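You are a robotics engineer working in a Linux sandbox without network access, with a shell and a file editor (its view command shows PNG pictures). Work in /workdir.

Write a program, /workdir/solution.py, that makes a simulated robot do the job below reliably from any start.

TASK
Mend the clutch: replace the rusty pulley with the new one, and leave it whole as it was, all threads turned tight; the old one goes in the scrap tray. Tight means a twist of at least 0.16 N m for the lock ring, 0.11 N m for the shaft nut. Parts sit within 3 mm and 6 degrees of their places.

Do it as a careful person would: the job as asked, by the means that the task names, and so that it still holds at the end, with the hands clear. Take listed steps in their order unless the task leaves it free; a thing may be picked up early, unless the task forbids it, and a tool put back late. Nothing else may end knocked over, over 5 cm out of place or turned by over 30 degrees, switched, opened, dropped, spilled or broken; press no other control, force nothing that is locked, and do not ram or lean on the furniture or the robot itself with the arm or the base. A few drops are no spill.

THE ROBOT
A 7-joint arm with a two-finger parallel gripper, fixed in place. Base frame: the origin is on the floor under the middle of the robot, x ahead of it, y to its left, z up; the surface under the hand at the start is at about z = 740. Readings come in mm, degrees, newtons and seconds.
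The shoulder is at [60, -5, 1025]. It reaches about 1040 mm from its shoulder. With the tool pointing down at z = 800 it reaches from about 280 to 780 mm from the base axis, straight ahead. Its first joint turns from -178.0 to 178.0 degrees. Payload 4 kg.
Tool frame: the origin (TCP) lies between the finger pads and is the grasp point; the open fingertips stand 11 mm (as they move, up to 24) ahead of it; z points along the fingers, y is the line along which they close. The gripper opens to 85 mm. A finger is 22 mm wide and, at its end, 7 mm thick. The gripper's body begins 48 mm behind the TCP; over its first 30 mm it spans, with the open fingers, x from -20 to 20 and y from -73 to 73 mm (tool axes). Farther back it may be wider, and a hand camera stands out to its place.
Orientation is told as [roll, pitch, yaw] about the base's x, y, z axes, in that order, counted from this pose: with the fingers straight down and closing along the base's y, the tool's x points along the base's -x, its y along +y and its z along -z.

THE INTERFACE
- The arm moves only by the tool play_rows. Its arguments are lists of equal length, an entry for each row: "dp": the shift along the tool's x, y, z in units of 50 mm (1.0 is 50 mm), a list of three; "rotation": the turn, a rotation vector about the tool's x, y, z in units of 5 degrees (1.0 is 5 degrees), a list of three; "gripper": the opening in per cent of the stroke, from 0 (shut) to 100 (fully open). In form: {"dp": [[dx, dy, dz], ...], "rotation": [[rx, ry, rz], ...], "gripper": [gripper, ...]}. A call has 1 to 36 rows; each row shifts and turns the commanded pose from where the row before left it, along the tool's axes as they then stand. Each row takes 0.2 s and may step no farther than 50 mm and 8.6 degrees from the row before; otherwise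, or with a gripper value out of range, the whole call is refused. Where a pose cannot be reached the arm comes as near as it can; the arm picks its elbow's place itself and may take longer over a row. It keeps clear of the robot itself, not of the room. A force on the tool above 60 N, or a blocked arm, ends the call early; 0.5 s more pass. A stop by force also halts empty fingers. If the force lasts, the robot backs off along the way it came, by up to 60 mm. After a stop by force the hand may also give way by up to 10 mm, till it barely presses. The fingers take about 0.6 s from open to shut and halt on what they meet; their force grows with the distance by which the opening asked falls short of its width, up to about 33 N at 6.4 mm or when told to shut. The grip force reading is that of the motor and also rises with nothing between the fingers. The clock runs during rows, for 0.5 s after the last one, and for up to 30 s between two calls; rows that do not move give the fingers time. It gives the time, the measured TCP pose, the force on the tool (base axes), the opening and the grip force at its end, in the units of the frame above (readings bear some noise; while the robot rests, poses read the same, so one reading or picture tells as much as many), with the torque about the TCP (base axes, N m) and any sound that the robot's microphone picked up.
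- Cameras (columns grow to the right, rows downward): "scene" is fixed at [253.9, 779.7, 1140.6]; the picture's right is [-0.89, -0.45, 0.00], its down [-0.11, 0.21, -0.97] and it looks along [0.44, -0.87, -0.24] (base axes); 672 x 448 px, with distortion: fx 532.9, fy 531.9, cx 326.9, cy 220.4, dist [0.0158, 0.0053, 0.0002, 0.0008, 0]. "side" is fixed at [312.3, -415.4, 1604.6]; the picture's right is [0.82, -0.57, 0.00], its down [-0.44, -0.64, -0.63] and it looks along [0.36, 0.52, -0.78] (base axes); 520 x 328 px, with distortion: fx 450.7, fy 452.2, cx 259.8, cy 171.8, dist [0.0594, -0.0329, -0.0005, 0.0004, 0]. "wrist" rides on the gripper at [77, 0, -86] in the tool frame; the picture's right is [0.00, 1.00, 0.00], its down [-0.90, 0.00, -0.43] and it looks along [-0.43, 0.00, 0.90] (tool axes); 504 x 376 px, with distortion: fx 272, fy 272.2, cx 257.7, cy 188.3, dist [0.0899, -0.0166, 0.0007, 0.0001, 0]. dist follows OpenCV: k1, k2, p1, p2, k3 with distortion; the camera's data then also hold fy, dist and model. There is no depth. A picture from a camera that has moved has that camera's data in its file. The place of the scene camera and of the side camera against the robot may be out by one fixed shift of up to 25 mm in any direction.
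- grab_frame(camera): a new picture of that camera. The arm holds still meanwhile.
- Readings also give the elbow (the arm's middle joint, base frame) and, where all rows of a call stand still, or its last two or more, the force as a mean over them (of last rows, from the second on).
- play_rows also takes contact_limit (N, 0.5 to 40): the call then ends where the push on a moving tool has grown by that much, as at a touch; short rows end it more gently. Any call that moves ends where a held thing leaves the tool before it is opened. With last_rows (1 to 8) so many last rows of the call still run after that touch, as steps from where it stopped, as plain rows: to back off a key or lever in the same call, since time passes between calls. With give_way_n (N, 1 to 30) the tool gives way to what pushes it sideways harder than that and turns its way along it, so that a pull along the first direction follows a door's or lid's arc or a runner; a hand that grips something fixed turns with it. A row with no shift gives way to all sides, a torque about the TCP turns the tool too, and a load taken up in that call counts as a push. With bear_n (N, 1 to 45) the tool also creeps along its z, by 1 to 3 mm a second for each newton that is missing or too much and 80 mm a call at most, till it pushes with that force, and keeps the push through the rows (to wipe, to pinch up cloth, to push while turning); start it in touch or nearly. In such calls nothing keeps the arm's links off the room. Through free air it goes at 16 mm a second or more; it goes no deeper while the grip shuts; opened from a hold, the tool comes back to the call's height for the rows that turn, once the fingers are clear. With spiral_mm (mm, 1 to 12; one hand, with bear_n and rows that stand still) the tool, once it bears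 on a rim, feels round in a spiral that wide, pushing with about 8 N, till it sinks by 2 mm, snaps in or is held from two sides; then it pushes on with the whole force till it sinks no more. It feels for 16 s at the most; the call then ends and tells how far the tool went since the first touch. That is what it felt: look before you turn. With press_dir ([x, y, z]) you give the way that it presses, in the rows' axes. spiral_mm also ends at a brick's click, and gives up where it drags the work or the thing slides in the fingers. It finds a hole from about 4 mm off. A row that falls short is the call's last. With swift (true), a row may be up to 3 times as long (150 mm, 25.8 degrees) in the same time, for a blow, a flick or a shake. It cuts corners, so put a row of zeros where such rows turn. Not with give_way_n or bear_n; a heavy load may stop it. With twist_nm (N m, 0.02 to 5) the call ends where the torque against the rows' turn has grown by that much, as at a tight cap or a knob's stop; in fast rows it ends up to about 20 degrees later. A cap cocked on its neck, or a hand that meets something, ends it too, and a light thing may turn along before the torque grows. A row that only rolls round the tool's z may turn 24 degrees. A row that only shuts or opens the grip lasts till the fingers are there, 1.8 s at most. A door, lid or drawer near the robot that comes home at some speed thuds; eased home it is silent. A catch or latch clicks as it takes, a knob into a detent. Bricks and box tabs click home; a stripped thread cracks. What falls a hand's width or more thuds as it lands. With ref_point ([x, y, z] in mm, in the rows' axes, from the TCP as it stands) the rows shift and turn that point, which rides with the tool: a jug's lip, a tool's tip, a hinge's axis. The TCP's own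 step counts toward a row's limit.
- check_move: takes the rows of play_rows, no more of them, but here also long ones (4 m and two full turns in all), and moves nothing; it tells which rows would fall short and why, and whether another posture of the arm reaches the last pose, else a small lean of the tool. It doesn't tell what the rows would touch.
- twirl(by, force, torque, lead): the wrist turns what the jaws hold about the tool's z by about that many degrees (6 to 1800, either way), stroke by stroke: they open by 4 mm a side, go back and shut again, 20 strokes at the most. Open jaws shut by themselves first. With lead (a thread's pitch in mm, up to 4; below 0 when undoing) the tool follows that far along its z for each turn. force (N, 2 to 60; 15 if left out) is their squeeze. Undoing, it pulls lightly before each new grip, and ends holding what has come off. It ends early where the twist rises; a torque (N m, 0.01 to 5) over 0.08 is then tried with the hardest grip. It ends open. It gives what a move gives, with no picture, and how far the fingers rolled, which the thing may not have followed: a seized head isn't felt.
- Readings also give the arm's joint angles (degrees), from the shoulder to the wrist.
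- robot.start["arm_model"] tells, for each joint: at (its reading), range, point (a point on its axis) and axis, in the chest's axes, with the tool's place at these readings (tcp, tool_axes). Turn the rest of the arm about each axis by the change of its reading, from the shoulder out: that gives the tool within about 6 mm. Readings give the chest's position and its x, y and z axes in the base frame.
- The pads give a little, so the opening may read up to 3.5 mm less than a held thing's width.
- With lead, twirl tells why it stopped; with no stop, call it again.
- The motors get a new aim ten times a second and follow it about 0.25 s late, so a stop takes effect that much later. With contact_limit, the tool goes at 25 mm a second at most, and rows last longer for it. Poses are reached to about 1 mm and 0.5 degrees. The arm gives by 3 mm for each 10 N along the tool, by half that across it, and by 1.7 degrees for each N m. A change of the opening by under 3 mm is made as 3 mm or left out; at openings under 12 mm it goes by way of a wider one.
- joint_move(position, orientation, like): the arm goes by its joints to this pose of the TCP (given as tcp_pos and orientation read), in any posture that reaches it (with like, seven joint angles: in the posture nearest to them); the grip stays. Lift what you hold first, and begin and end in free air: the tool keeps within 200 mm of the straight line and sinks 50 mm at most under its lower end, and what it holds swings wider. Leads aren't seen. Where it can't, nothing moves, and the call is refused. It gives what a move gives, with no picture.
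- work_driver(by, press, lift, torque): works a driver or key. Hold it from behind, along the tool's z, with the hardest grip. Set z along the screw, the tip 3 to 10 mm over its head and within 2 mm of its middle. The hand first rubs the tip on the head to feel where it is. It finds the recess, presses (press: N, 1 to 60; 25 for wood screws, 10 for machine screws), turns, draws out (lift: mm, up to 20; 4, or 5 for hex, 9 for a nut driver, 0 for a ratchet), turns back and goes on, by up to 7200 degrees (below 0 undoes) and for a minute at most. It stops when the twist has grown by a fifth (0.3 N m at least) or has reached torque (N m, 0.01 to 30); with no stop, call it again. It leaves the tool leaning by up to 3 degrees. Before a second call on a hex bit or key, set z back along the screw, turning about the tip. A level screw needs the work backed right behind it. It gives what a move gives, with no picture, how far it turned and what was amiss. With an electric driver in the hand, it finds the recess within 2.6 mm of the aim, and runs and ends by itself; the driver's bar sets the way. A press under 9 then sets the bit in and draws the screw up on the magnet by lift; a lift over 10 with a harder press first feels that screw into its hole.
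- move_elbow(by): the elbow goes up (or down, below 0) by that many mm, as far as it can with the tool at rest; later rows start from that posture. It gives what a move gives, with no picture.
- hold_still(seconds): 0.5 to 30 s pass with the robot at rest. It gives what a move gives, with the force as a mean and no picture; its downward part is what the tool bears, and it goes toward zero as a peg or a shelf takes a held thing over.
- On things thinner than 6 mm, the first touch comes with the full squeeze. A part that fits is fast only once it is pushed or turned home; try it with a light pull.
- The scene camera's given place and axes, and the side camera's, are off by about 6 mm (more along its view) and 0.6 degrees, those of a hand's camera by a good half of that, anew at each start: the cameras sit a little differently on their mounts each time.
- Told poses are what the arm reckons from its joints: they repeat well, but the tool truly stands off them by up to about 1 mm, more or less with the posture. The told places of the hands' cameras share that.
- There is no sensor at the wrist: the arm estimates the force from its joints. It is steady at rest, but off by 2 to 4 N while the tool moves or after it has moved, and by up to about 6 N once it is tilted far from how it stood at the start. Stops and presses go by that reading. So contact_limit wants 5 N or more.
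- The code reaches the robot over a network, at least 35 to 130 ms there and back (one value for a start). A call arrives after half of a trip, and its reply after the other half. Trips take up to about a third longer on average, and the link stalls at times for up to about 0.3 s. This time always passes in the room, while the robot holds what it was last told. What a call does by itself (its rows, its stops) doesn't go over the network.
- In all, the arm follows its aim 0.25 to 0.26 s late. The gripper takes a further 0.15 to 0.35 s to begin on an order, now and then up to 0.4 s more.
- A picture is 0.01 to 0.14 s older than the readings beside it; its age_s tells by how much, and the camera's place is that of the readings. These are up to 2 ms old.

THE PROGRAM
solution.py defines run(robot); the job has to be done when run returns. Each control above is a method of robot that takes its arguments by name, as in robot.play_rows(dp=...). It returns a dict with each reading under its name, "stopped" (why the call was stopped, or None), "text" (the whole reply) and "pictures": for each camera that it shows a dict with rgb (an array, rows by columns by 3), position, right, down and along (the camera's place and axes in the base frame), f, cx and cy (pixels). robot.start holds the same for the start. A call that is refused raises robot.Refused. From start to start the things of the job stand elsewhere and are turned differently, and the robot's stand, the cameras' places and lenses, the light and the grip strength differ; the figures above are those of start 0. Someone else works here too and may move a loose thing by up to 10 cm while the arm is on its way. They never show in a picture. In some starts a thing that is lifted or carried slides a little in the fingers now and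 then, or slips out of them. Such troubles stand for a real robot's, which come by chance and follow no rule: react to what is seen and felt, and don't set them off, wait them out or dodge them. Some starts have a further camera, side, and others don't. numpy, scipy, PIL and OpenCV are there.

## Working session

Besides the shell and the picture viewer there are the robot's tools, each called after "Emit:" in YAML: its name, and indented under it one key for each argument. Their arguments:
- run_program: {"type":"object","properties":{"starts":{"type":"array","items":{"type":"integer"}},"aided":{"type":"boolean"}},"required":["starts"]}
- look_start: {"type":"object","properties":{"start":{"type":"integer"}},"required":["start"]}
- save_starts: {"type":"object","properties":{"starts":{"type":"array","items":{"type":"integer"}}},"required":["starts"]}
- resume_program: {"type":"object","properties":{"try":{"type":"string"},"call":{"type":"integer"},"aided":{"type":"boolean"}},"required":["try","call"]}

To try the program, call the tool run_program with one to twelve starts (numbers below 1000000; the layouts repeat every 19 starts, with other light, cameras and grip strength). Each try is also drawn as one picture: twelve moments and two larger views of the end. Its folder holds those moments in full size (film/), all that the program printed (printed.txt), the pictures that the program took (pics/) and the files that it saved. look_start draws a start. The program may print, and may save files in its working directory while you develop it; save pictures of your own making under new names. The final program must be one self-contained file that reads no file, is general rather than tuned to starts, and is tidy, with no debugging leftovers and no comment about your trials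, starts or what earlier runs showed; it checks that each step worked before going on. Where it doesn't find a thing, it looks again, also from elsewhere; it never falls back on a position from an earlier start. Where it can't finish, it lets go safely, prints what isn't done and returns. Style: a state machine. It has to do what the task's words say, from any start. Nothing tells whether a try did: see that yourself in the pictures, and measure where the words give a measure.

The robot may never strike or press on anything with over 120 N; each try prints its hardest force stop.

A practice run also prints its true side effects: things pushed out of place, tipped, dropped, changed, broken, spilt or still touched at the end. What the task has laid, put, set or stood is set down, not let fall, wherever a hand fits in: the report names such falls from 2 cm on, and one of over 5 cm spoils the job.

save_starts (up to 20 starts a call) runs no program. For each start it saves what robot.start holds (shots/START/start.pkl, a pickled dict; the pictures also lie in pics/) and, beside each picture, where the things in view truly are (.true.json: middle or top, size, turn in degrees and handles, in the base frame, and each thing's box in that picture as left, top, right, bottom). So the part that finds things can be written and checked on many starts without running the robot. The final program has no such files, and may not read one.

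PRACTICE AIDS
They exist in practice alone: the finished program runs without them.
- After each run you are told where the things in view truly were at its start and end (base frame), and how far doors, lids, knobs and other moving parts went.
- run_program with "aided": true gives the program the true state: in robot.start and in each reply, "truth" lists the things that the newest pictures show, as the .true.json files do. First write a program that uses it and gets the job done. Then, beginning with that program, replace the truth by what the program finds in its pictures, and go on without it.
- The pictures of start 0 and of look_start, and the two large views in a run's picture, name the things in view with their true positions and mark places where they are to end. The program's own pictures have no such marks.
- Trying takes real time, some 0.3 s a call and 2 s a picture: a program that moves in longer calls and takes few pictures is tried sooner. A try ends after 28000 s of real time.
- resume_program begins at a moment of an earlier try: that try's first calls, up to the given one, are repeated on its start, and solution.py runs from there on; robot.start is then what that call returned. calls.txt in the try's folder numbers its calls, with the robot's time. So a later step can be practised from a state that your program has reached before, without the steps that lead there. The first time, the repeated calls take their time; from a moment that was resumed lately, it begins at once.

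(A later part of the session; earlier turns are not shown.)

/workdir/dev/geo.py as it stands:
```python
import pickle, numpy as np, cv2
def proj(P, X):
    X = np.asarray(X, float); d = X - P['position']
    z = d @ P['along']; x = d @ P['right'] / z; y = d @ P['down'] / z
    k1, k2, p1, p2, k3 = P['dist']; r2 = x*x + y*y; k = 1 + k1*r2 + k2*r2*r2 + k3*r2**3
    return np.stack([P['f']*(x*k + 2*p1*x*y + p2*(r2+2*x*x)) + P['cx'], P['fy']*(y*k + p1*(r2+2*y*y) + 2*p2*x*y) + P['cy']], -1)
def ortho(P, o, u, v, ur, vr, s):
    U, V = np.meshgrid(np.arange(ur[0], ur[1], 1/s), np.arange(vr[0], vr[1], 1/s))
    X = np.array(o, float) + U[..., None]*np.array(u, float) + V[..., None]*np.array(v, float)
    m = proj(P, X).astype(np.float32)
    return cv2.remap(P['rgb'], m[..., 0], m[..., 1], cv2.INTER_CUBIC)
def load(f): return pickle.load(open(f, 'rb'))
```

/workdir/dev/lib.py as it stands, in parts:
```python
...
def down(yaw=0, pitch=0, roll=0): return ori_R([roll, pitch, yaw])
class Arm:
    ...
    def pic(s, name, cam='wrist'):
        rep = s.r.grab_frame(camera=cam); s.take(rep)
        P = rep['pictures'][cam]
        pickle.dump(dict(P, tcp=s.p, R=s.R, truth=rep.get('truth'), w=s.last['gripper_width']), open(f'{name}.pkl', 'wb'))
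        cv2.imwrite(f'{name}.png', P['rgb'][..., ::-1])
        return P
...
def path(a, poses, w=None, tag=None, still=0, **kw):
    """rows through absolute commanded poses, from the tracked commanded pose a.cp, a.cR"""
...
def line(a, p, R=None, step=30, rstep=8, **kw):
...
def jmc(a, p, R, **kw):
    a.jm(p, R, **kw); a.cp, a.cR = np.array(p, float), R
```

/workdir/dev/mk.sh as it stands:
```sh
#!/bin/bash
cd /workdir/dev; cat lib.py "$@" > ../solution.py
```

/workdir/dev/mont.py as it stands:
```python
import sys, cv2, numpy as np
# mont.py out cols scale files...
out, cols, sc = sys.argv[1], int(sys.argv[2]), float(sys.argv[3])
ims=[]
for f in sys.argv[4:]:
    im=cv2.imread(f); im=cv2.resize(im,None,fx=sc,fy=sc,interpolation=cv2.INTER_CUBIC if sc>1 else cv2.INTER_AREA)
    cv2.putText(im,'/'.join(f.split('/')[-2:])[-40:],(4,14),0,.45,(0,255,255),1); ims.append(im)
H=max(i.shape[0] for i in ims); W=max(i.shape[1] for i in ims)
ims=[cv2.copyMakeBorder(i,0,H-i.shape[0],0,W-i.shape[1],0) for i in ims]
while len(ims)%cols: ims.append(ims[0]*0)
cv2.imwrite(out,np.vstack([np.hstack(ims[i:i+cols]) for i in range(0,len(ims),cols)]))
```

```bash
cd /workdir; cat runs/031_start0/printed.txt | cut -c1-300
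```

```text
[lower] t=836.2 p=[661.0, 30.5, 939.0] o=[-0.2, 0.0, 179.6] F=[-0.2, -0.1, 3.9] T=[-0.23, 0.02, 0.03] w=22.0 gf=0.1 stop=None
[twirl] t=894.2 p=[660.4, 30.3, 936.2] o=[-0.1, -0.6, 179.8] F=[1.5, -0.9, 1.9] T=[0.07, 0.3, 0.01] w=22.0 gf=0.0 stop=None
      > fingers rolled: 720.0
      > strokes: 6
      T drive plate [661.0, 31.0, 893.0] [95.0, 95.0, 27.0] yaw -90.0 tilt 0 [880.0, 907.0]
      T shaft nut [661.0, 31.0, 915.0] [18.0, 18.0, 9.0] yaw 30.0 tilt 0 [910.0, 919.0]
[lower] t=895.2 p=[661.2, 30.8, 937.5] o=[-0.4, -0.1, 179.8] F=[2.0, 0.3, 0.5] T=[-0.05, 0.41, -0.01] w=22.0 gf=0.1 stop=None
[twirl] t=953.0 p=[660.7, 30.4, 935.1] o=[-0.3, -0.5, 178.9] F=[0.3, -1.1, 2.9] T=[0.03, 0.17, -0.04] w=22.0 gf=0.0 stop=None
      > fingers rolled: 720.0
      > strokes: 6
      T drive plate [661.0, 31.0, 893.0] [95.0, 95.0, 27.0] yaw -90.0 tilt 0 [880.0, 907.0]
      T shaft nut [661.0, 31.0, 912.0] [18.0, 18.0, 9.0] yaw 29.0 tilt 0 [908.0, 917.0]
[lower] t=954.0 p=[661.5, 30.4, 934.5] o=[-0.1, 0.1, 178.9] F=[-0.2, -1.0, 1.6] T=[-0.05, 0.0, 0.06] w=22.0 gf=0.0 stop=None
[twirl] t=992.3 p=[661.3, 30.3, 933.3] o=[0.0, 0.3, 172.7] F=[1.2, -0.4, 1.5] T=[-0.17, 0.27, 0.14] w=22.0 gf=0.0 stop=the twist at the wrist rose to the torque asked for
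      > fingers rolled: 364.0
      > strokes: 5
      T drive plate [661.0, 31.0, 893.0] [95.0, 95.0, 27.0] yaw -90.0 tilt 0 [880.0, 907.0]
      T shaft nut [661.0, 31.0, 911.0] [18.0, 18.0, 9.0] yaw 22.0 tilt 0 [907.0, 916.0]
[lower] t=993.5 p=[661.3, 30.3, 933.3] o=[0.0, 0.3, 172.7] F=[1.2, -0.4, 1.4] T=[-0.17, 0.28, 0.14] w=25.1 gf=0.0 stop=None
[grip] t=995.0 p=[661.3, 30.3, 933.4] o=[0.0, 0.3, 172.7] F=[1.1, -0.3, 1.6] T=[-0.16, 0.27, 0.14] w=14.1 gf=32.7 stop=None
171 [0.1, 0.1, 170.8] [-0.36, -0.02, 0.17] 14.1 22.0 [907.0, 916.0] -90.0 []
169 [0.0, 0.1, 169.1] [-0.31, -0.07, 0.28] 14.4 22.0 [907.0, 916.0] -90.0 []
167 [0.0, 0.1, 166.9] [-0.21, 0.15, 0.25] 14.4 20.0 [907.0, 916.0] -90.0 []
165 [0.0, 0.2, 165.1] [-0.28, 0.03, 0.38] 14.4 19.0 [907.0, 916.0] -90.0 []
163 [0.1, 0.2, 163.0] [-0.45, 0.06, 0.28] 14.4 17.0 [907.0, 916.0] -90.0 []
161 [0.1, 0.2, 161.2] [-0.42, -0.2, 0.25] 14.8 17.0 [907.0, 916.0] -91.0 []
159 [0.1, 0.3, 158.9] [-0.45, 0.04, 0.2] 14.8 17.0 [907.0, 916.0] -91.0 []
157 [0.0, 0.1, 157.0] [-0.37, 0.04, 0.17] 15.2 16.0 [907.0, 916.0] -91.0 []
155 [0.0, 0.1, 155.0] [-0.16, 0.18, 0.21] 15.2 16.0 [907.0, 916.0] -91.0 []
153 [0.0, 0.1, 153.0] [-0.12, -0.09, 0.08] 15.6 16.0 [907.0, 916.0] -91.0 []
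151 [0.0, 0.3, 151.0] [-0.23, 0.0, 0.05] 15.6 16.0 [907.0, 916.0] -91.0 []
149 [-0.1, 0.0, 148.9] [0.07, 0.12, 0.08] 15.6 16.0 [907.0, 916.0] -91.0 []
145 [-0.1, 0.0, 144.6] [-0.2, 0.7, 0.18] 16.0 16.0 [907.0, 916.0] -91.0 []
141 [-0.1, 0.0, 140.7] [-0.42, 0.25, 0.16] 16.0 16.0 [907.0, 916.0] -91.0 []
137 [-0.1, 0.0, 136.7] [-0.19, 0.19, 0.04] 16.0 16.0 [907.0, 916.0] -91.0 []
133 [-0.2, 0.1, 132.5] [-0.06, 0.08, -0.04] 16.0 16.0 [907.0, 916.0] -91.0 []
[grip] t=1015.9 p=[661.0, 30.2, 933.4] o=[-0.2, 0.1, 132.5] F=[0.3, -1.4, 2.5] T=[0.1, 0.06, -0.1] w=30.0 gf=0.1 stop=None
[0.12, 0.05, -0.09]
```

```bash
cd /workdir; ls shots/3 shots/3/pics; python3 - <<'EOF'
import pickle,json,glob,numpy as np
for s in range(19):
    st=pickle.load(open(f'shots/{s}/start.pkl','rb'))
    T={}
    for f in glob.glob(f'shots/{s}/pics/*.true.json'):
        j=json.load(open(f)); j=j if isinstance(j,list) else j.get('things',j)
        for t in j: T[t['name']]=t
    c=T.get('small compressor',{}).get('centre') or T['drive plate']['centre']
    print(s, st['tcp_pos'], st['orientation'], list(st['pictures']), 'C',c,'N',T.get('new pulley',{}).get('centre'), T.get('rusty pulley',{}).get('yaw'), T.get('shaft nut',{}).get('yaw'), np.round(st['pictures']['scene']['position']), st['pictures']['wrist']['f'], st['pictures']['wrist']['rgb'].shape[:2])
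EOF
python3 dev/mont.py /tmp/m.png 5 .6 $(for s in 0 1 2 3 4 5 6 7 8 9 10 11 12 13 14 15 16 17 18; do ls shots/$s/pics/*wrist.png; done)
```

```text
shots/3:
pics
start.pkl

shots/3/pics:
000_scene.json
000_scene.png
000_scene.true.json
000_side.json
000_side.png
000_side.true.json
000_wrist.json
000_wrist.png
000_wrist.true.json
0 [401.5, -173.6, 1145.1] [0.0, 0.1, 0.0] ['scene', 'wrist', 'side'] C [661.0, 30.0, 893.0] N [725.0, 283.0, 762.0] -90.0 -90.0 [ 254.  780. 1141.] 272.0 (376, 504)
1 [270.3, -261.9, 1180.1] [0.0, -0.1, -0.1] ['scene', 'wrist', 'side'] C [711.0, -20.0, 893.0] N [772.0, 136.0, 762.0] -90.0 -90.0 [ 256.  606. 1389.] 272.0 (376, 504)
2 [324.4, -293.5, 1101.0] [0.1, 0.0, 0.0] ['scene', 'wrist', 'side'] C [711.0, -20.0, 893.0] N [783.0, 229.0, 762.0] -90.0 -90.0 [  31.  563. 1261.] 272.0 (376, 504)
3 [457.9, 264.0, 1077.3] [0.0, 0.0, 0.0] ['scene', 'wrist', 'side'] C [661.0, 80.0, 833.0] N [698.0, 293.0, 762.0] -90.0 -90.0 [ 364.  826. 1138.] 272.0 (376, 504)
4 [412.9, -96.4, 1176.6] [0.0, -0.1, 0.0] ['scene', 'wrist', 'side'] C [611.0, -120.0, 833.0] N [660.0, 114.0, 762.0] -90.0 -90.0 [ 114.  389. 1446.] 272.0 (376, 504)
5 [371.5, -58.8, 1182.6] [0.0, -0.1, 0.1] ['scene', 'wrist', 'side'] C [661.0, 80.0, 893.0] N [713.0, 305.0, 762.0] -90.0 -90.0 [ 273.  782. 1281.] 272.0 (376, 504)
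6 [349.5, 138.9, 1188.7] [0.0, 0.0, 0.1] ['scene', 'wrist', 'side'] C [661.0, 30.0, 893.0] N [591.0, 187.0, 762.0] -90.0 -90.0 [ 227.  707. 1153.] 272.0 (376, 504)
7 [331.7, 177.9, 1147.0] [0.1, 0.0, 0.1] ['scene', 'wrist', 'side'] C [661.0, 80.0, 893.0] N [667.0, 312.0, 762.0] -90.0 -90.0 [  88.  573. 1440.] 272.0 (376, 504)
8 [318.7, -200.1, 1199.1] [0.0, -0.1, 0.1] ['scene', 'wrist', 'side'] C [611.0, -20.0, 893.0] N [678.0, 170.0, 762.0] -90.0 -90.0 [ 203.  597. 1370.] 272.0 (376, 504)
9 [376.2, 5.4, 1203.6] [0.0, 0.0, 0.0] ['scene', 'wrist', 'side'] C [661.0, 30.0, 893.0] N [632.0, 268.0, 762.0] -90.0 -90.0 [ 112.  613. 1307.] 272.0 (376, 504)
10 [427.0, 170.5, 1193.5] [0.0, 0.0, -0.1] ['scene', 'wrist', 'side'] C [661.0, 130.0, 893.0] N [714.0, 284.0, 762.0] -90.0 -90.0 [ 198.  684. 1295.] 272.0 (376, 504)
11 [418.7, -190.0, 1118.8] [0.0, 0.0, 0.1] ['scene', 'wrist', 'side'] C [611.0, 30.0, 833.0] N [640.0, 276.0, 762.0] -90.0 -90.0 [  71.  683. 1127.] 272.0 (376, 504)
12 [376.4, -3.2, 1130.8] [0.0, -0.1, 0.1] ['scene', 'wrist', 'side'] C [611.0, -120.0, 833.0] N [625.0, 67.0, 762.0] -90.0 -90.0 [  75.  445. 1227.] 272.0 (376, 504)
13 [373.1, 51.0, 1177.2] [0.1, 0.0, 0.0] ['scene', 'wrist', 'side'] C [711.0, -20.0, 893.0] N [704.0, 168.0, 762.0] -90.0 -90.0 [ 141.  576. 1234.] 272.0 (376, 504)
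14 [302.7, 223.2, 1181.4] [0.0, 0.0, 0.0] ['scene', 'wrist', 'side'] C [661.0, 180.0, 893.0] N [739.0, 347.0, 762.0] -90.0 -90.0 [  65.  749. 1243.] 272.0 (376, 504)
15 [249.7, 281.3, 1168.8] [0.0, 0.1, 0.1] ['scene', 'wrist', 'side'] C [611.0, 80.0, 893.0] N [659.0, 302.0, 762.0] -90.0 -90.0 [ 119.  762. 1234.] 272.0 (376, 504)
16 [391.8, -240.8, 1189.3] [0.0, 0.0, 0.1] ['scene', 'wrist', 'side'] C [661.0, -20.0, 893.0] N [646.0, 164.0, 762.0] -90.0 -90.0 [ 229.  521. 1409.] 272.0 (376, 504)
17 [438.2, 139.7, 1099.6] [0.0, 0.1, 0.0] ['scene', 'wrist', 'side'] C [611.0, 180.0, 833.0] N [573.0, 407.0, 762.0] -90.0 -90.0 [  94.  858. 1110.] 272.0 (376, 504)
18 [450.5, 93.6, 1123.2] [0.1, -0.1, -0.1] ['scene', 'wrist', 'side'] C [611.0, -20.0, 833.0] N [683.0, 193.0, 762.0] -90.0 -90.0 [ 244.  684. 1208.] 272.0 (376, 504)
```

View /tmp/m.png

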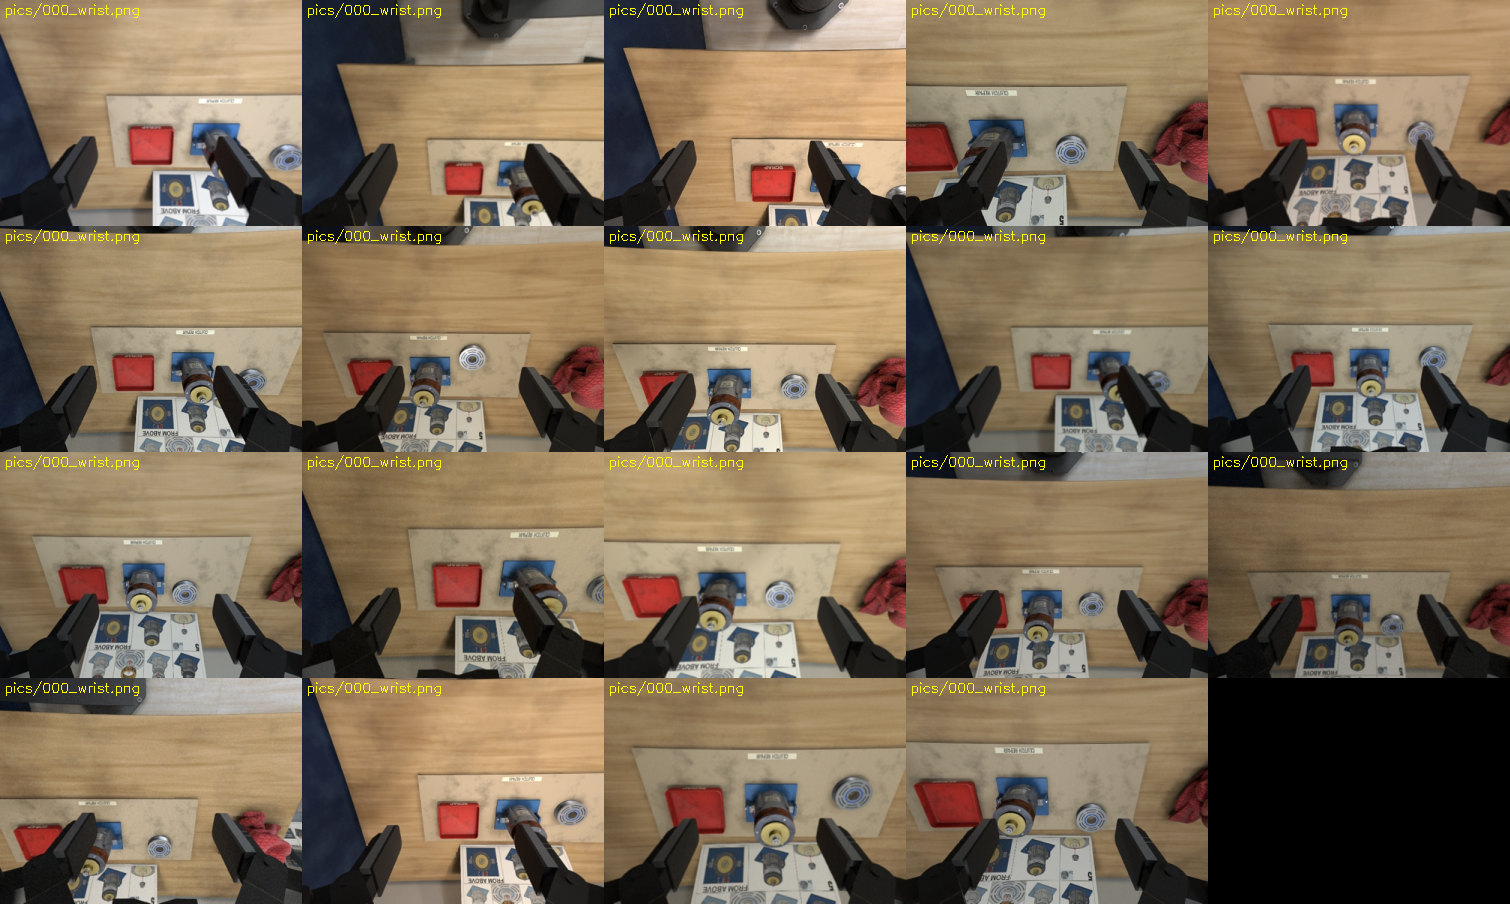

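```bash
cd /workdir/dev; cat kin.py | head -40; cat > e28.py <<'EOF'
def run(robot):
    a = Arm(robot)
    jmc(a, [590, 40, 1120], down(180, -10)); a.pic('s0')
    C = np.array(a.truth['drive plate']['centre']) * [1, 1, 0]
    line(a, [C[0] - 70, C[1], 1100], down(180, -5), still=1); a.pic('s1')
    line(a, C + [-30, 0, 1010], down(180), still=1); a.pic('c0')
    line(a, C + [0, 0, 965], down(180), w=50, still=1); a.pic('c1')
    line(a, C + [0, 0, 1000]); line(a, C + [-240, 80, 1000]); a.pic('t0')
    T = C + [20, -215, 0]
    line(a, T + [-50, 0, 1000], down(158), still=1); a.pic('t1')
    N = np.array(a.truth['new pulley']['centre']) * [1, 1, 0]
    line(a, C + [-150, 0, 1020], down(180))
    yaw = 270 + math.degrees(math.atan2(N[1], N[0])); R = down(yaw)
    line(a, N - 29.3 * R[:, 1] - 60 * N / np.linalg.norm(N) + [0, 0, 970], down(230))
    line(a, N - 29.3 * R[:, 1] + [0, 0, 835], R, w=52, still=1, tag='hover'); a.pic('n0'); print(a.last['joint angles'])
    robot.hold_still(seconds=3); a.pic('n1')
    print(a.truth['new pulley'], N)
EOF
./mk.sh pull.py e28.py
```

```text
import pickle, numpy as np
from scipy.spatial.transform import Rotation as Rot
from scipy.optimize import least_squares
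from lib import *
st = pickle.load(open('/workdir/shots/0/start.pkl','rb')); M = st['arm_model']; CH = np.array(st['chest position'])
def fk(q):
    R = np.eye(3); t = np.zeros(3); pts = []
    for i in range(7):
        a = np.array(M['axis'][i]); a /= np.linalg.norm(a); p = np.array(M['point'][i])
        pts.append(R @ p + t + CH)
        Ri = Rot.from_rotvec(a * np.radians(q[i] - M['at'][i])).as_matrix()
        t = t + R @ (p - Ri @ p); R = R @ Ri
    return R @ np.array(M['tcp']) + t + CH, R @ np.array(M['tool_axes']).T, np.array(pts)
def ik(p, R, q0, w=.02):
    lo, hi = np.array(M['range']).T
    def f(q):
        a, b, _ = fk(q); return np.r_[a - p, 5 * np.degrees(Rot.from_matrix(b.T @ R).as_rotvec()), w * (q - q0)]
    r = least_squares(f, np.clip(q0, lo + 1, hi - 1), bounds=(lo, hi))
    return r.x, np.linalg.norm(r.fun[:6])
if __name__ == '__main__':
    for s in (3, 9, 12):
        d = pickle.load(open(f'/workdir/shots/{s}/start.pkl','rb')); print(fk(d['joint angles'])[0], d['tcp_pos'])
    for z in (770, 800, 850, 900, 950, 1000, 1050):
        r = 650
        while ik(np.array([r, 0, z]), down(180), np.array([0, 50, 0, 40, 0, 80, 0]))[1] < .5: r += 5
        print(z, r)
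```

Emit:
run_program:
  starts: [1,2,4,6,10,11,12,14,15,17]
  aided: true

```text
start 1: the program ran to its end; ended at 30 s after 19 calls; force stops 0; side effects: none; picture: runs/032_start1/film.png
truly, at the start (base frame, mm): new pulley middle [772.0, 136.0, 762.0], turned -21.0 degrees; drive plate middle [711.0, -20.0, 893.0], turned -90.0 degrees; shaft nut middle [711.0, -20.0, 911.0], turned -90.0 degrees; rusty pulley middle [711.0, -20.0, 866.0], turned -90.0 degrees; scrap tray top [731.0, -235.0, 753.0], turned -90.0 degrees
truly, at the end (base frame, mm): new pulley middle [772.0, 136.0, 762.0], turned -21.0 degrees; drive plate middle [711.0, -20.0, 893.0], turned -90.0 degrees; shaft nut middle [711.0, -20.0, 911.0], turned -90.0 degrees; rusty pulley middle [711.0, -20.0, 866.0], turned -90.0 degrees; scrap tray top [731.0, -235.0, 753.0], turned -90.0 degrees; small compressor middle [711.0, -20.0, 833.0], turned -90.0 degrees; clutch repair board middle [696.0, -20.0, 744.0], turned -90.0 degrees; clutch leaflet middle [962.0, -22.0, 873.0], turned -91.0 degrees; scrap tray middle [731.0, -235.0, 763.0], turned -90.0 degrees
[jm] t=6.9 p=[590.3, 40.3, 1120.1] o=[0.1, -10.0, -179.9] F=[-0.2, -0.2, 1.4] T=[-0.09, -0.05, -0.18] w=85.1 gf=0.0 stop=None
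      q [3.0, 42.7, -3.1, 30.7, 1.5, 116.7, -4.9]
[hover] t=25.8 p=[743.2, 130.9, 834.7] o=[-0.3, 0.0, -80.1] F=[0.1, 0.0, 1.0] T=[-0.03, -0.01, -0.1] w=53.2 gf=0.0 stop=None
[6.8, 67.7, -17.0, 31.4, 15.8, 82.4, 84.2]
{'name': 'new pulley', 'centre': [772.0, 136.0, 762.0], 'size': [96.0, 96.0, 26.0], 'yaw': -21.0, 'tilt': 0, 'foot_top_z': [749.0, 775.0]} [772. 136.   0.]

start 2: the program ran to its end; ended at 31 s after 19 calls; force stops 0; side effects: none; picture: runs/032_start2/film.png
truly, at the start (base frame, mm): new pulley middle [783.0, 229.0, 762.0], turned 166.0 degrees; drive plate middle [711.0, -20.0, 893.0], turned -90.0 degrees; shaft nut middle [711.0, -20.0, 911.0], turned -90.0 degrees; rusty pulley middle [711.0, -20.0, 866.0], turned -90.0 degrees; scrap tray top [731.0, -235.0, 753.0], turned -90.0 degrees
truly, at the end (base frame, mm): new pulley middle [783.0, 229.0, 762.0], turned 166.0 degrees; drive plate middle [711.0, -20.0, 893.0], turned -90.0 degrees; shaft nut middle [711.0, -20.0, 911.0], turned -90.0 degrees; rusty pulley middle [711.0, -20.0, 866.0], turned -90.0 degrees; scrap tray top [731.0, -235.0, 753.0], turned -90.0 degrees; small compressor middle [711.0, -20.0, 833.0], turned -90.0 degrees; clutch repair board middle [696.0, -20.0, 744.0], turned -90.0 degrees; clutch leaflet middle [963.0, -35.0, 873.0], turned -91.0 degrees
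[jm] t=7.2 p=[590.1, 39.7, 1119.8] o=[0.3, -10.1, -179.9] F=[0.1, -0.1, 0.6] T=[0.01, -0.14, -0.01] w=85.3 gf=0.1 stop=None
      q [3.5, 42.6, -1.7, 30.9, 0.7, 116.6, -4.5]
[hover] t=27.0 p=[752.7, 220.1, 834.5] o=[0.3, 0.0, -73.5] F=[-1.2, 0.5, 2.5] T=[-0.23, -0.11, 0.05] w=53.2 gf=0.0 stop=None
[17.4, 80.0, -11.6, 2.0, 11.5, 97.7, 88.8]
{'name': 'new pulley', 'centre': [783.0, 229.0, 762.0], 'size': [96.0, 96.0, 26.0], 'yaw': 166.0, 'tilt': 0, 'foot_top_z': [749.0, 775.0]} [783. 229.   0.]

start 4: the program ran to its end; ended at 34 s after 19 calls; force stops 0; side effects: none; picture: runs/032_start4/film.png
truly, at the start (base frame, mm): new pulley middle [660.0, 114.0, 762.0], turned 131.0 degrees; drive plate middle [611.0, -120.0, 893.0], turned -90.0 degrees; shaft nut middle [611.0, -120.0, 911.0], turned -90.0 degrees; rusty pulley middle [611.0, -120.0, 866.0], turned -90.0 degrees; scrap tray top [631.0, -335.0, 753.0], turned -90.0 degrees; small compressor middle [611.0, -120.0, 833.0], turned -90.0 degrees
truly, at the end (base frame, mm): new pulley middle [660.0, 114.0, 762.0], turned 131.0 degrees; drive plate middle [611.0, -120.0, 893.0], turned -90.0 degrees; shaft nut middle [611.0, -120.0, 911.0], turned -90.0 degrees; rusty pulley middle [611.0, -120.0, 866.0], turned -90.0 degrees; scrap tray top [631.0, -335.0, 753.0], turned -90.0 degrees; small compressor middle [611.0, -120.0, 833.0], turned -90.0 degrees; clutch repair board middle [596.0, -120.0, 744.0], turned -90.0 degrees; clutch leaflet middle [867.0, -136.0, 873.0], turned -88.0 degrees
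[jm] t=8.4 p=[590.2, 40.2, 1120.4] o=[0.1, -10.1, -179.9] F=[-1.1, 1.6, -1.3] T=[-0.29, -0.24, 0.02] w=85.1 gf=0.1 stop=None
      q [4.0, 42.6, 0.5, 30.6, -1.0, 116.9, -3.8]
[hover] t=29.6 p=[631.1, 109.8, 834.7] o=[-0.1, 0.2, -80.5] F=[-0.2, -1.1, 0.4] T=[0.12, -0.03, 0.05] w=53.2 gf=0.1 stop=None
[-0.1, 50.2, -21.3, 72.4, 18.4, 60.8, 76.3]
{'name': 'new pulley', 'centre': [660.0, 114.0, 762.0], 'size': [96.0, 96.0, 26.0], 'yaw': 131.0, 'tilt': 0, 'foot_top_z': [749.0, 775.0]} [660. 114.   0.]

start 6: the program ran to its end; ended at 32 s after 19 calls; force stops 0; side effects: none; picture: runs/032_start6/film.png
truly, at the start (base frame, mm): new pulley middle [591.0, 187.0, 762.0], turned 126.0 degrees; drive plate middle [661.0, 30.0, 893.0], turned -90.0 degrees; shaft nut middle [661.0, 30.0, 911.0], turned -90.0 degrees; rusty pulley middle [661.0, 30.0, 866.0], turned -90.0 degrees; scrap tray top [681.0, -185.0, 753.0], turned -90.0 degrees
truly, at the end (base frame, mm): new pulley middle [591.0, 187.0, 762.0], turned 126.0 degrees; drive plate middle [661.0, 30.0, 893.0], turned -90.0 degrees; shaft nut middle [661.0, 30.0, 911.0], turned -90.0 degrees; rusty pulley middle [661.0, 30.0, 866.0], turned -90.0 degrees; scrap tray top [681.0, -185.0, 753.0], turned -90.0 degrees; small compressor middle [661.0, 30.0, 833.0], turned -90.0 degrees; clutch repair board middle [646.0, 30.0, 744.0], turned -90.0 degrees; clutch leaflet middle [911.0, 30.0, 873.0], turned -90.0 degrees; scrap tray middle [681.0, -185.0, 763.0], turned -90.0 degrees
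[jm] t=8.7 p=[590.1, 40.0, 1119.3] o=[0.0, -10.0, -180.0] F=[-0.2, -0.9, 1.8] T=[0.04, -0.23, -0.15] w=85.1 gf=0.0 stop=None
      q [3.8, 42.4, 0.1, 31.2, -0.8, 116.4, -4.0]
[hover] t=28.2 p=[563.1, 178.4, 835.8] o=[-0.1, 0.0, -72.7] F=[-1.4, -0.1, -0.1] T=[0.01, -0.19, -0.23] w=53.3 gf=0.1 stop=None
[5.8, 45.1, -23.7, 84.1, 20.3, 55.2, 72.3]
{'name': 'new pulley', 'centre': [591.0, 187.0, 762.0], 'size': [96.0, 96.0, 26.0], 'yaw': 126.0, 'tilt': 0, 'foot_top_z': [749.0, 775.0]} [591. 187.   0.]

start 10: the program ran to its end; ended at 31 s after 19 calls; force stops 0; side effects: none; picture: runs/032_start10/film.png
truly, at the start (base frame, mm): new pulley middle [714.0, 284.0, 762.0], turned -108.0 degrees; drive plate middle [661.0, 130.0, 893.0], turned -90.0 degrees; shaft nut middle [661.0, 130.0, 911.0], turned -90.0 degrees; rusty pulley middle [661.0, 130.0, 866.0], turned -90.0 degrees; scrap tray top [681.0, -85.0, 753.0], turned -90.0 degrees
truly, at the end (base frame, mm): new pulley middle [714.0, 284.0, 762.0], turned -108.0 degrees; drive plate middle [661.0, 130.0, 893.0], turned -90.0 degrees; shaft nut middle [661.0, 130.0, 911.0], turned -90.0 degrees; rusty pulley middle [661.0, 130.0, 866.0], turned -90.0 degrees; scrap tray top [681.0, -85.0, 753.0], turned -90.0 degrees; small compressor middle [661.0, 130.0, 833.0], turned -90.0 degrees; clutch repair board middle [646.0, 130.0, 744.0], turned -90.0 degrees; clutch leaflet middle [918.0, 133.0, 873.0], turned -91.0 degrees; scrap tray middle [681.0, -85.0, 763.0], turned -90.0 degrees
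[jm] t=8.4 p=[589.5, 39.9, 1120.1] o=[-0.2, -10.0, 180.0] F=[1.8, 0.0, -0.5] T=[-0.11, 0.14, 0.01] w=85.2 gf=0.0 stop=None
      q [3.7, 42.3, 0.1, 31.3, -1.0, 116.4, -4.0]
[hover] t=27.0 p=[686.7, 273.1, 835.2] o=[0.0, 0.0, -68.2] F=[0.1, 0.9, -0.4] T=[-0.14, 0.14, -0.17] w=53.2 gf=0.0 stop=None
[17.9, 65.1, -20.1, 38.2, 18.6, 78.8, 81.3]
{'name': 'new pulley', 'centre': [714.0, 284.0, 762.0], 'size': [96.0, 96.0, 26.0], 'yaw': -108.0, 'tilt': 0, 'foot_top_z': [749.0, 775.0]} [714. 284.   0.]

start 11: the program ran to its end; ended at 30 s after 19 calls; force stops 0; side effects: none; picture: runs/032_start11/film.png
truly, at the start (base frame, mm): new pulley middle [640.0, 276.0, 762.0], turned 124.0 degrees; drive plate middle [611.0, 30.0, 893.0], turned -90.0 degrees; shaft nut middle [611.0, 30.0, 911.0], turned -90.0 degrees; rusty pulley middle [611.0, 30.0, 866.0], turned -90.0 degrees; scrap tray top [631.0, -185.0, 753.0], turned -90.0 degrees; scrap tray middle [631.0, -185.0, 763.0], turned -90.0 degrees; small compressor middle [611.0, 30.0, 833.0], turned -90.0 degrees
truly, at the end (base frame, mm): new pulley middle [640.0, 276.0, 762.0], turned 124.0 degrees; drive plate middle [611.0, 30.0, 893.0], turned -90.0 degrees; shaft nut middle [611.0, 30.0, 911.0], turned -90.0 degrees; rusty pulley middle [611.0, 30.0, 866.0], turned -90.0 degrees; scrap tray top [631.0, -185.0, 753.0], turned -90.0 degrees; small compressor middle [611.0, 30.0, 833.0], turned -90.0 degrees; clutch repair board middle [596.0, 30.0, 744.0], turned -90.0 degrees; clutch leaflet middle [870.0, 17.0, 873.0], turned -91.0 degrees
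[jm] t=7.8 p=[590.3, 39.7, 1119.8] o=[0.0, -10.0, -179.9] F=[-0.6, 0.6, 0.1] T=[-0.06, -0.21, 0.09] w=85.3 gf=0.0 stop=None
      q [2.9, 42.5, -3.3, 31.1, 1.5, 116.4, -4.9]
[hover] t=25.9 p=[612.6, 263.6, 834.5] o=[0.0, -0.1, -66.6] F=[-0.4, 0.6, -0.4] T=[-0.05, -0.15, -0.05] w=53.3 gf=0.1 stop=None
[14.2, 54.7, -25.2, 64.0, 22.5, 65.8, 74.3]
{'name': 'new pulley', 'centre': [640.0, 276.0, 762.0], 'size': [96.0, 96.0, 26.0], 'yaw': 124.0, 'tilt': 0, 'foot_top_z': [749.0, 775.0]} [640. 276.   0.]

start 12: the program ran to its end; ended at 30 s after 19 calls; force stops 0; side effects: none; picture: runs/032_start12/film.png
truly, at the start (base frame, mm): new pulley middle [625.0, 67.0, 762.0], turned 71.0 degrees; drive plate middle [611.0, -120.0, 893.0], turned -90.0 degrees; shaft nut middle [611.0, -120.0, 911.0], turned -90.0 degrees; rusty pulley middle [611.0, -120.0, 866.0], turned -90.0 degrees; scrap tray top [631.0, -335.0, 753.0], turned -90.0 degrees; small compressor middle [611.0, -120.0, 833.0], turned -90.0 degrees
truly, at the end (base frame, mm): new pulley middle [625.0, 67.0, 762.0], turned 71.0 degrees; drive plate middle [611.0, -120.0, 893.0], turned -90.0 degrees; shaft nut middle [611.0, -120.0, 911.0], turned -90.0 degrees; rusty pulley middle [611.0, -120.0, 866.0], turned -90.0 degrees; scrap tray top [631.0, -335.0, 753.0], turned -90.0 degrees; small compressor middle [611.0, -120.0, 833.0], turned -90.0 degrees; clutch repair board middle [596.0, -120.0, 744.0], turned -90.0 degrees; clutch leaflet middle [861.0, -81.0, 873.0], turned -88.0 degrees; scrap tray middle [631.0, -335.0, 763.0], turned -90.0 degrees
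[jm] t=7.5 p=[589.9, 40.5, 1120.1] o=[-0.1, -10.2, 179.9] F=[-1.1, -2.7, -0.3] T=[0.43, -0.26, -0.03] w=85.3 gf=0.0 stop=None
      q [3.4, 42.7, -1.2, 30.7, -0.1, 116.8, -4.6]
[hover] t=26.0 p=[595.3, 64.2, 834.3] o=[0.0, 0.1, -83.9] F=[0.4, -0.9, -1.4] T=[0.07, 0.02, 0.09] w=53.3 gf=0.0 stop=None
[-5.3, 45.3, -21.2, 83.1, 18.2, 55.0, 75.5]
{'name': 'new pulley', 'centre': [625.0, 67.0, 762.0], 'size': [96.0, 96.0, 26.0], 'yaw': 71.0, 'tilt': 0, 'foot_top_z': [749.0, 775.0]} [625.  67.   0.]

start 14: the program ran to its end; ended at 31 s after 19 calls; force stops 0; side effects: none; picture: runs/032_start14/film.png
truly, at the start (base frame, mm): new pulley middle [739.0, 347.0, 762.0], turned -19.0 degrees; drive plate middle [661.0, 180.0, 893.0], turned -90.0 degrees; shaft nut middle [661.0, 180.0, 911.0], turned -90.0 degrees; rusty pulley middle [661.0, 180.0, 866.0], turned -90.0 degrees; scrap tray top [681.0, -35.0, 753.0], turned -90.0 degrees
truly, at the end (base frame, mm): new pulley middle [739.0, 347.0, 762.0], turned -19.0 degrees; drive plate middle [661.0, 180.0, 893.0], turned -90.0 degrees; shaft nut middle [661.0, 180.0, 911.0], turned -90.0 degrees; rusty pulley middle [661.0, 180.0, 866.0], turned -90.0 degrees; scrap tray top [681.0, -35.0, 753.0], turned -90.0 degrees; small compressor middle [661.0, 180.0, 833.0], turned -90.0 degrees; clutch repair board middle [646.0, 180.0, 744.0], turned -90.0 degrees; clutch leaflet middle [911.0, 180.0, 873.0], turned -90.0 degrees; scrap tray middle [681.0, -35.0, 763.0], turned -90.0 degrees
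[jm] t=7.9 p=[590.0, 39.7, 1120.3] o=[-0.1, -9.9, 179.9] F=[-0.1, 0.6, -0.1] T=[0.23, -0.03, 0.06] w=85.1 gf=0.0 stop=None
      q [3.8, 42.2, 0.4, 31.4, -1.0, 116.2, -4.0]
[hover] t=27.2 p=[704.4, 330.7, 850.6] o=[0.4, 0.0, -72.0] F=[2.6, -1.0, 1.4] T=[0.22, 0.16, 0.11] w=53.2 gf=0.0 stop=None
      > out of reach, approached as far as the arm can: row 9 (row 9: joint 4 at its end (1 is at the shoulder); short by 17.0 mm and 7.0 degrees)
[26.9, 78.6, -8.4, 2.3, 8.4, 98.8, 80.8]
{'name': 'new pulley', 'centre': [739.0, 347.0, 762.0], 'size': [96.0, 96.0, 26.0], 'yaw': -19.0, 'tilt': 0, 'foot_top_z': [749.0, 775.0]} [739. 347.   0.]

start 15: the program ran to its end; ended at 30 s after 19 calls; force stops 0; side effects: none; picture: runs/032_start15/film.png
truly, at the start (base frame, mm): new pulley middle [659.0, 302.0, 762.0], turned -3.0 degrees; drive plate middle [611.0, 80.0, 893.0], turned -90.0 degrees; shaft nut middle [611.0, 80.0, 911.0], turned -90.0 degrees; rusty pulley middle [611.0, 80.0, 866.0], turned -90.0 degrees; scrap tray top [631.0, -135.0, 753.0], turned -90.0 degrees
truly, at the end (base frame, mm): new pulley middle [659.0, 302.0, 762.0], turned -3.0 degrees; drive plate middle [611.0, 80.0, 893.0], turned -90.0 degrees; shaft nut middle [611.0, 80.0, 911.0], turned -90.0 degrees; rusty pulley middle [611.0, 80.0, 866.0], turned -90.0 degrees; scrap tray top [631.0, -135.0, 753.0], turned -90.0 degrees; small compressor middle [611.0, 80.0, 833.0], turned -90.0 degrees; clutch repair board middle [596.0, 80.0, 744.0], turned -90.0 degrees; clutch leaflet middle [866.0, 82.0, 873.0], turned -91.0 degrees; scrap tray middle [631.0, -135.0, 763.0], turned -90.0 degrees
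[jm] t=7.2 p=[589.7, 39.5, 1119.8] o=[-0.1, -10.0, -180.0] F=[0.2, 0.6, 0.6] T=[-0.18, 0.0, 0.11] w=85.2 gf=0.0 stop=None
      q [4.1, 42.2, 1.5, 31.5, -1.8, 116.3, -3.6]
[hover] t=25.9 p=[633.1, 289.7, 834.4] o=[0.1, -0.1, -65.2] F=[1.1, 0.9, -0.4] T=[-0.13, 0.02, 0.11] w=53.2 gf=0.0 stop=None
[17.4, 58.5, -24.2, 54.9, 22.0, 70.3, 76.5]
{'name': 'new pulley', 'centre': [659.0, 302.0, 762.0], 'size': [96.0, 96.0, 26.0], 'yaw': -3.0, 'tilt': 0, 'foot_top_z': [749.0, 775.0]} [659. 302.   0.]

start 17: the program ran to its end; ended at 32 s after 19 calls; force stops 0; side effects: none; picture: runs/032_start17/film.png
truly, at the start (base frame, mm): new pulley middle [573.0, 407.0, 762.0], turned -56.0 degrees; drive plate middle [611.0, 180.0, 893.0], turned -90.0 degrees; shaft nut middle [611.0, 180.0, 911.0], turned -90.0 degrees; rusty pulley middle [611.0, 180.0, 866.0], turned -90.0 degrees; scrap tray top [631.0, -35.0, 753.0], turned -90.0 degrees; small compressor middle [611.0, 180.0, 833.0], turned -90.0 degrees; clutch repair board middle [596.0, 180.0, 744.0], turned -90.0 degrees; scrap tray middle [631.0, -35.0, 763.0], turned -90.0 degrees
truly, at the end (base frame, mm): new pulley middle [573.0, 407.0, 762.0], turned -56.0 degrees; drive plate middle [611.0, 180.0, 893.0], turned -90.0 degrees; shaft nut middle [611.0, 180.0, 911.0], turned -90.0 degrees; rusty pulley middle [611.0, 180.0, 866.0], turned -90.0 degrees; scrap tray top [631.0, -35.0, 753.0], turned -90.0 degrees; small compressor middle [611.0, 180.0, 833.0], turned -90.0 degrees; clutch repair board middle [596.0, 180.0, 744.0], turned -90.0 degrees; clutch leaflet middle [868.0, 165.0, 873.0], turned -89.0 degrees; scrap tray middle [631.0, -35.0, 763.0], turned -90.0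 degrees
[jm] t=8.1 p=[589.7, 39.8, 1119.9] o=[-0.1, -10.1, 180.0] F=[0.2, 0.4, -0.6] T=[0.01, 0.07, 0.02] w=85.2 gf=0.2 stop=None
      q [3.1, 42.5, -2.0, 31.0, 0.4, 116.6, -4.6]
[hover] t=27.7 p=[548.4, 390.5, 834.9] o=[-0.3, -0.1, -54.7] F=[1.3, 0.6, 0.8] T=[-0.12, 0.43, 0.0] w=53.2 gf=0.1 stop=None
[26.8, 57.2, -28.5, 59.4, 25.5, 69.2, 72.4]
{'name': 'new pulley', 'centre': [573.0, 407.0, 762.0], 'size': [96.0, 96.0, 26.0], 'yaw': -56.0, 'tilt': 0, 'foot_top_z': [749.0, 775.0]} [573. 407.   0.]
```

```bash
cd /workdir; python3 - <<'EOF'
import pickle,numpy as np,sys
sys.path.insert(0,'dev')
for s in (0,1,5,9,14):
    st=pickle.load(open(f'shots/{s}/start.pkl','rb')); print(st['chest position'], st['chest axes'])
print(list(st.keys()))
M=st['arm_model']
for k,v in M.items(): print(k,v)
P=np.array(M['point']); t=np.array(M['tcp']); A=np.array(M['tool_axes'])
print(np.linalg.norm(P[3]-P[1]),np.linalg.norm(P[5]-P[3]),np.linalg.norm(t-P[5]), A@(t-P[5]))
EOF
cd runs; python3 ../dev/mont.py /tmp/m.png 4 .75 $(for s in 1 4 14 17; do for n in s0 c0 t1 n1; do echo 032_start$s/$n.png; done; done)
```

```text
[0.1, -0.0, 1024.8] [[1.0, 0.0004, 0.0], [-0.0004, 1.0, 0.0], [0.0, 0.0, 1.0]]
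[0.2, 0.0, 1024.6] [[1.0, 0.0004, 0.0], [-0.0004, 1.0, 0.0], [0.0, 0.0, 1.0]]
[-0.1, -0.1, 1024.8] [[1.0, 0.0004, 0.0], [-0.0004, 1.0, 0.0], [0.0, 0.0, 1.0]]
[0.0, -0.2, 1024.9] [[1.0, 0.0004, 0.0], [-0.0004, 1.0, 0.0], [0.0, 0.0, 1.0]]
[0.0, -0.1, 1024.9] [[1.0, 0.0, 0.0], [0.0, 1.0, 0.0], [0.0, 0.0, 1.0]]
['stopped', 'text', 'time_s', 'tcp_pos', 'orientation', 'force', 'ft_torque', 'gripper_width', 'gripper_force', 'joint angles', 'elbow', 'chest position', 'chest axes', 'pictures', 'arm_model']
at [42.37, 2.54, 0.05, 79.1, -0.04, 98.36, 137.68]
range [[-175.0, 175.0], [-126.0, 126.0], [-175.0, 175.0], [2.0, 145.0], [-175.0, 175.0], [-117.0, 117.0], [-175.0, 175.0]]
point [[60.0, 0.0, -128.4], [63.6, -4.0, 0.0], [74.8, -2.4, 210.2], [77.4, 8.6, 420.3], [225.6, 152.2, 450.6], [303.0, 222.9, 466.0], [302.8, 223.1, 298.6]]
axis [[0.0, 0.0, 1.0], [-0.6739, 0.7388, 0.0], [-0.0328, -0.0299, -0.999], [-0.6733, 0.7394, 0.0], [-0.7315, -0.6662, -0.1454], [-0.6734, 0.7393, 0.0007], [0.0005, -0.0005, 1.0]]
slides [False, False, False, False, False, False, False]
tcp [302.7, 223.2, 156.5]
tool_axes [[-1.0, -0.0002, 0.0005], [-0.0002, 1.0, 0.0005], [-0.0005, 0.0005, -1.0]]
420.7152124656298 314.49696341936277 309.50029079146276 [1.451900e-01 1.453100e-01 3.095003e+02]
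```

View /tmp/m.png

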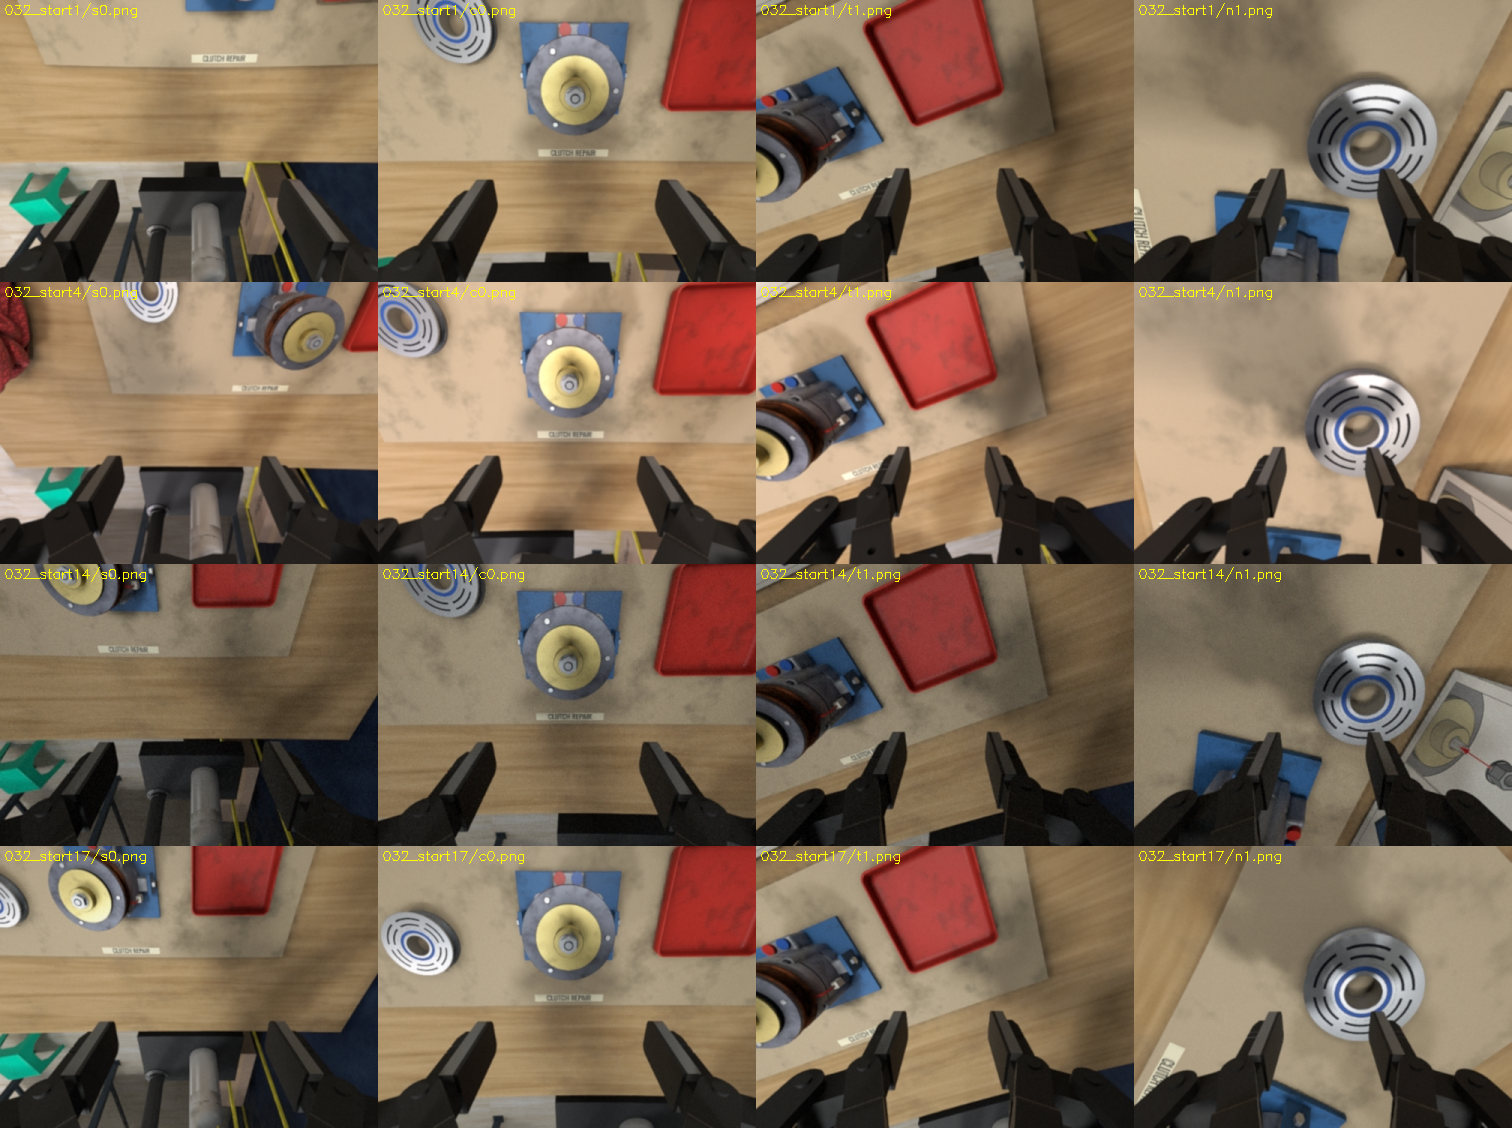

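```bash
cd /workdir/dev; cat > fitc.py <<'EOF'
from geo import *
import glob
from scipy.optimize import minimize
from scipy.ndimage import map_coordinates, gaussian_filter
A=np.linspace(0,2*np.pi,90,endpoint=False); U=np.c_[np.cos(A),np.sin(A),0*A]
def prof(P,c,r,z):
    im=P['_g']
    def s(rr):
        m=proj(P,np.array([c[0],c[1],z])+rr*U); return np.stack([map_coordinates(im[...,k],[m[:,1],m[:,0]],order=1) for k in range(3)],1)
    return np.linalg.norm(s(r+.5)-s(r-.5),axis=1)
def prep(f):
    P=load(f); P['_g']=gaussian_filter(np.log(P['rgb'].astype(float)+20),(.7,.7,0)); return P
def fit(P,c,r,z):
    best=None
    for dx in (-3,0,3):
      for dy in (-2,2):
        o=minimize(lambda v:-np.sqrt(prof(P,v[:2],v[2],z)).mean(),[c[0]+dx,c[1]+dy,r],method='Nelder-Mead',options=dict(initial_simplex=np.array([c[0]+dx,c[1]+dy,r])+np.r_[[[0,0,0]],np.diag([1,1,.4])],xatol=.05,fatol=1e-3))
        if abs(o.x[2]-r)<1.5 and (best is None or o.fun<best.fun): best=o
    return best.x-[c[0],c[1],0] if best else np.zeros(3)*np.nan
if __name__=='__main__':
    ims=[]
    for f,name,z in (('../runs/032_start17/c1.pkl','drive plate',892),('../runs/032_start17/c0.pkl','drive plate',892),('../runs/032_start17/n1.pkl','new pulley',775),('../runs/027_start0/b0.pkl','lock ring',758),('../runs/030_start0/b0.pkl','shaft nut',758),('../runs/027_start0/b3.pkl','rusty pulley',779)):
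        P=load(f); c=[t for t in P['truth'] if t['name']==name][0]['centre']
        h=55 if 'p' in name else 27.5
        im=ortho(P,[c[0],c[1],z],[0,-1,0],[-1,0,0],(-h,h),(-h,h),220/h)
        for k in range(0,int(h),5): 
            cv2.line(im,(220+int(k*220/h),216),(220+int(k*220/h),224),(255,0,0),1); cv2.line(im,(216,220-int(k*220/h)),(224,220-int(k*220/h)),(255,0,0),1)
        ims.append(im[:440,:440,::-1])
    cv2.imwrite('/tmp/m.png',np.vstack([np.hstack(ims[:3]),np.hstack(ims[3:])]))
EOF
python3 fitc.py
```

```text
(no output)
```

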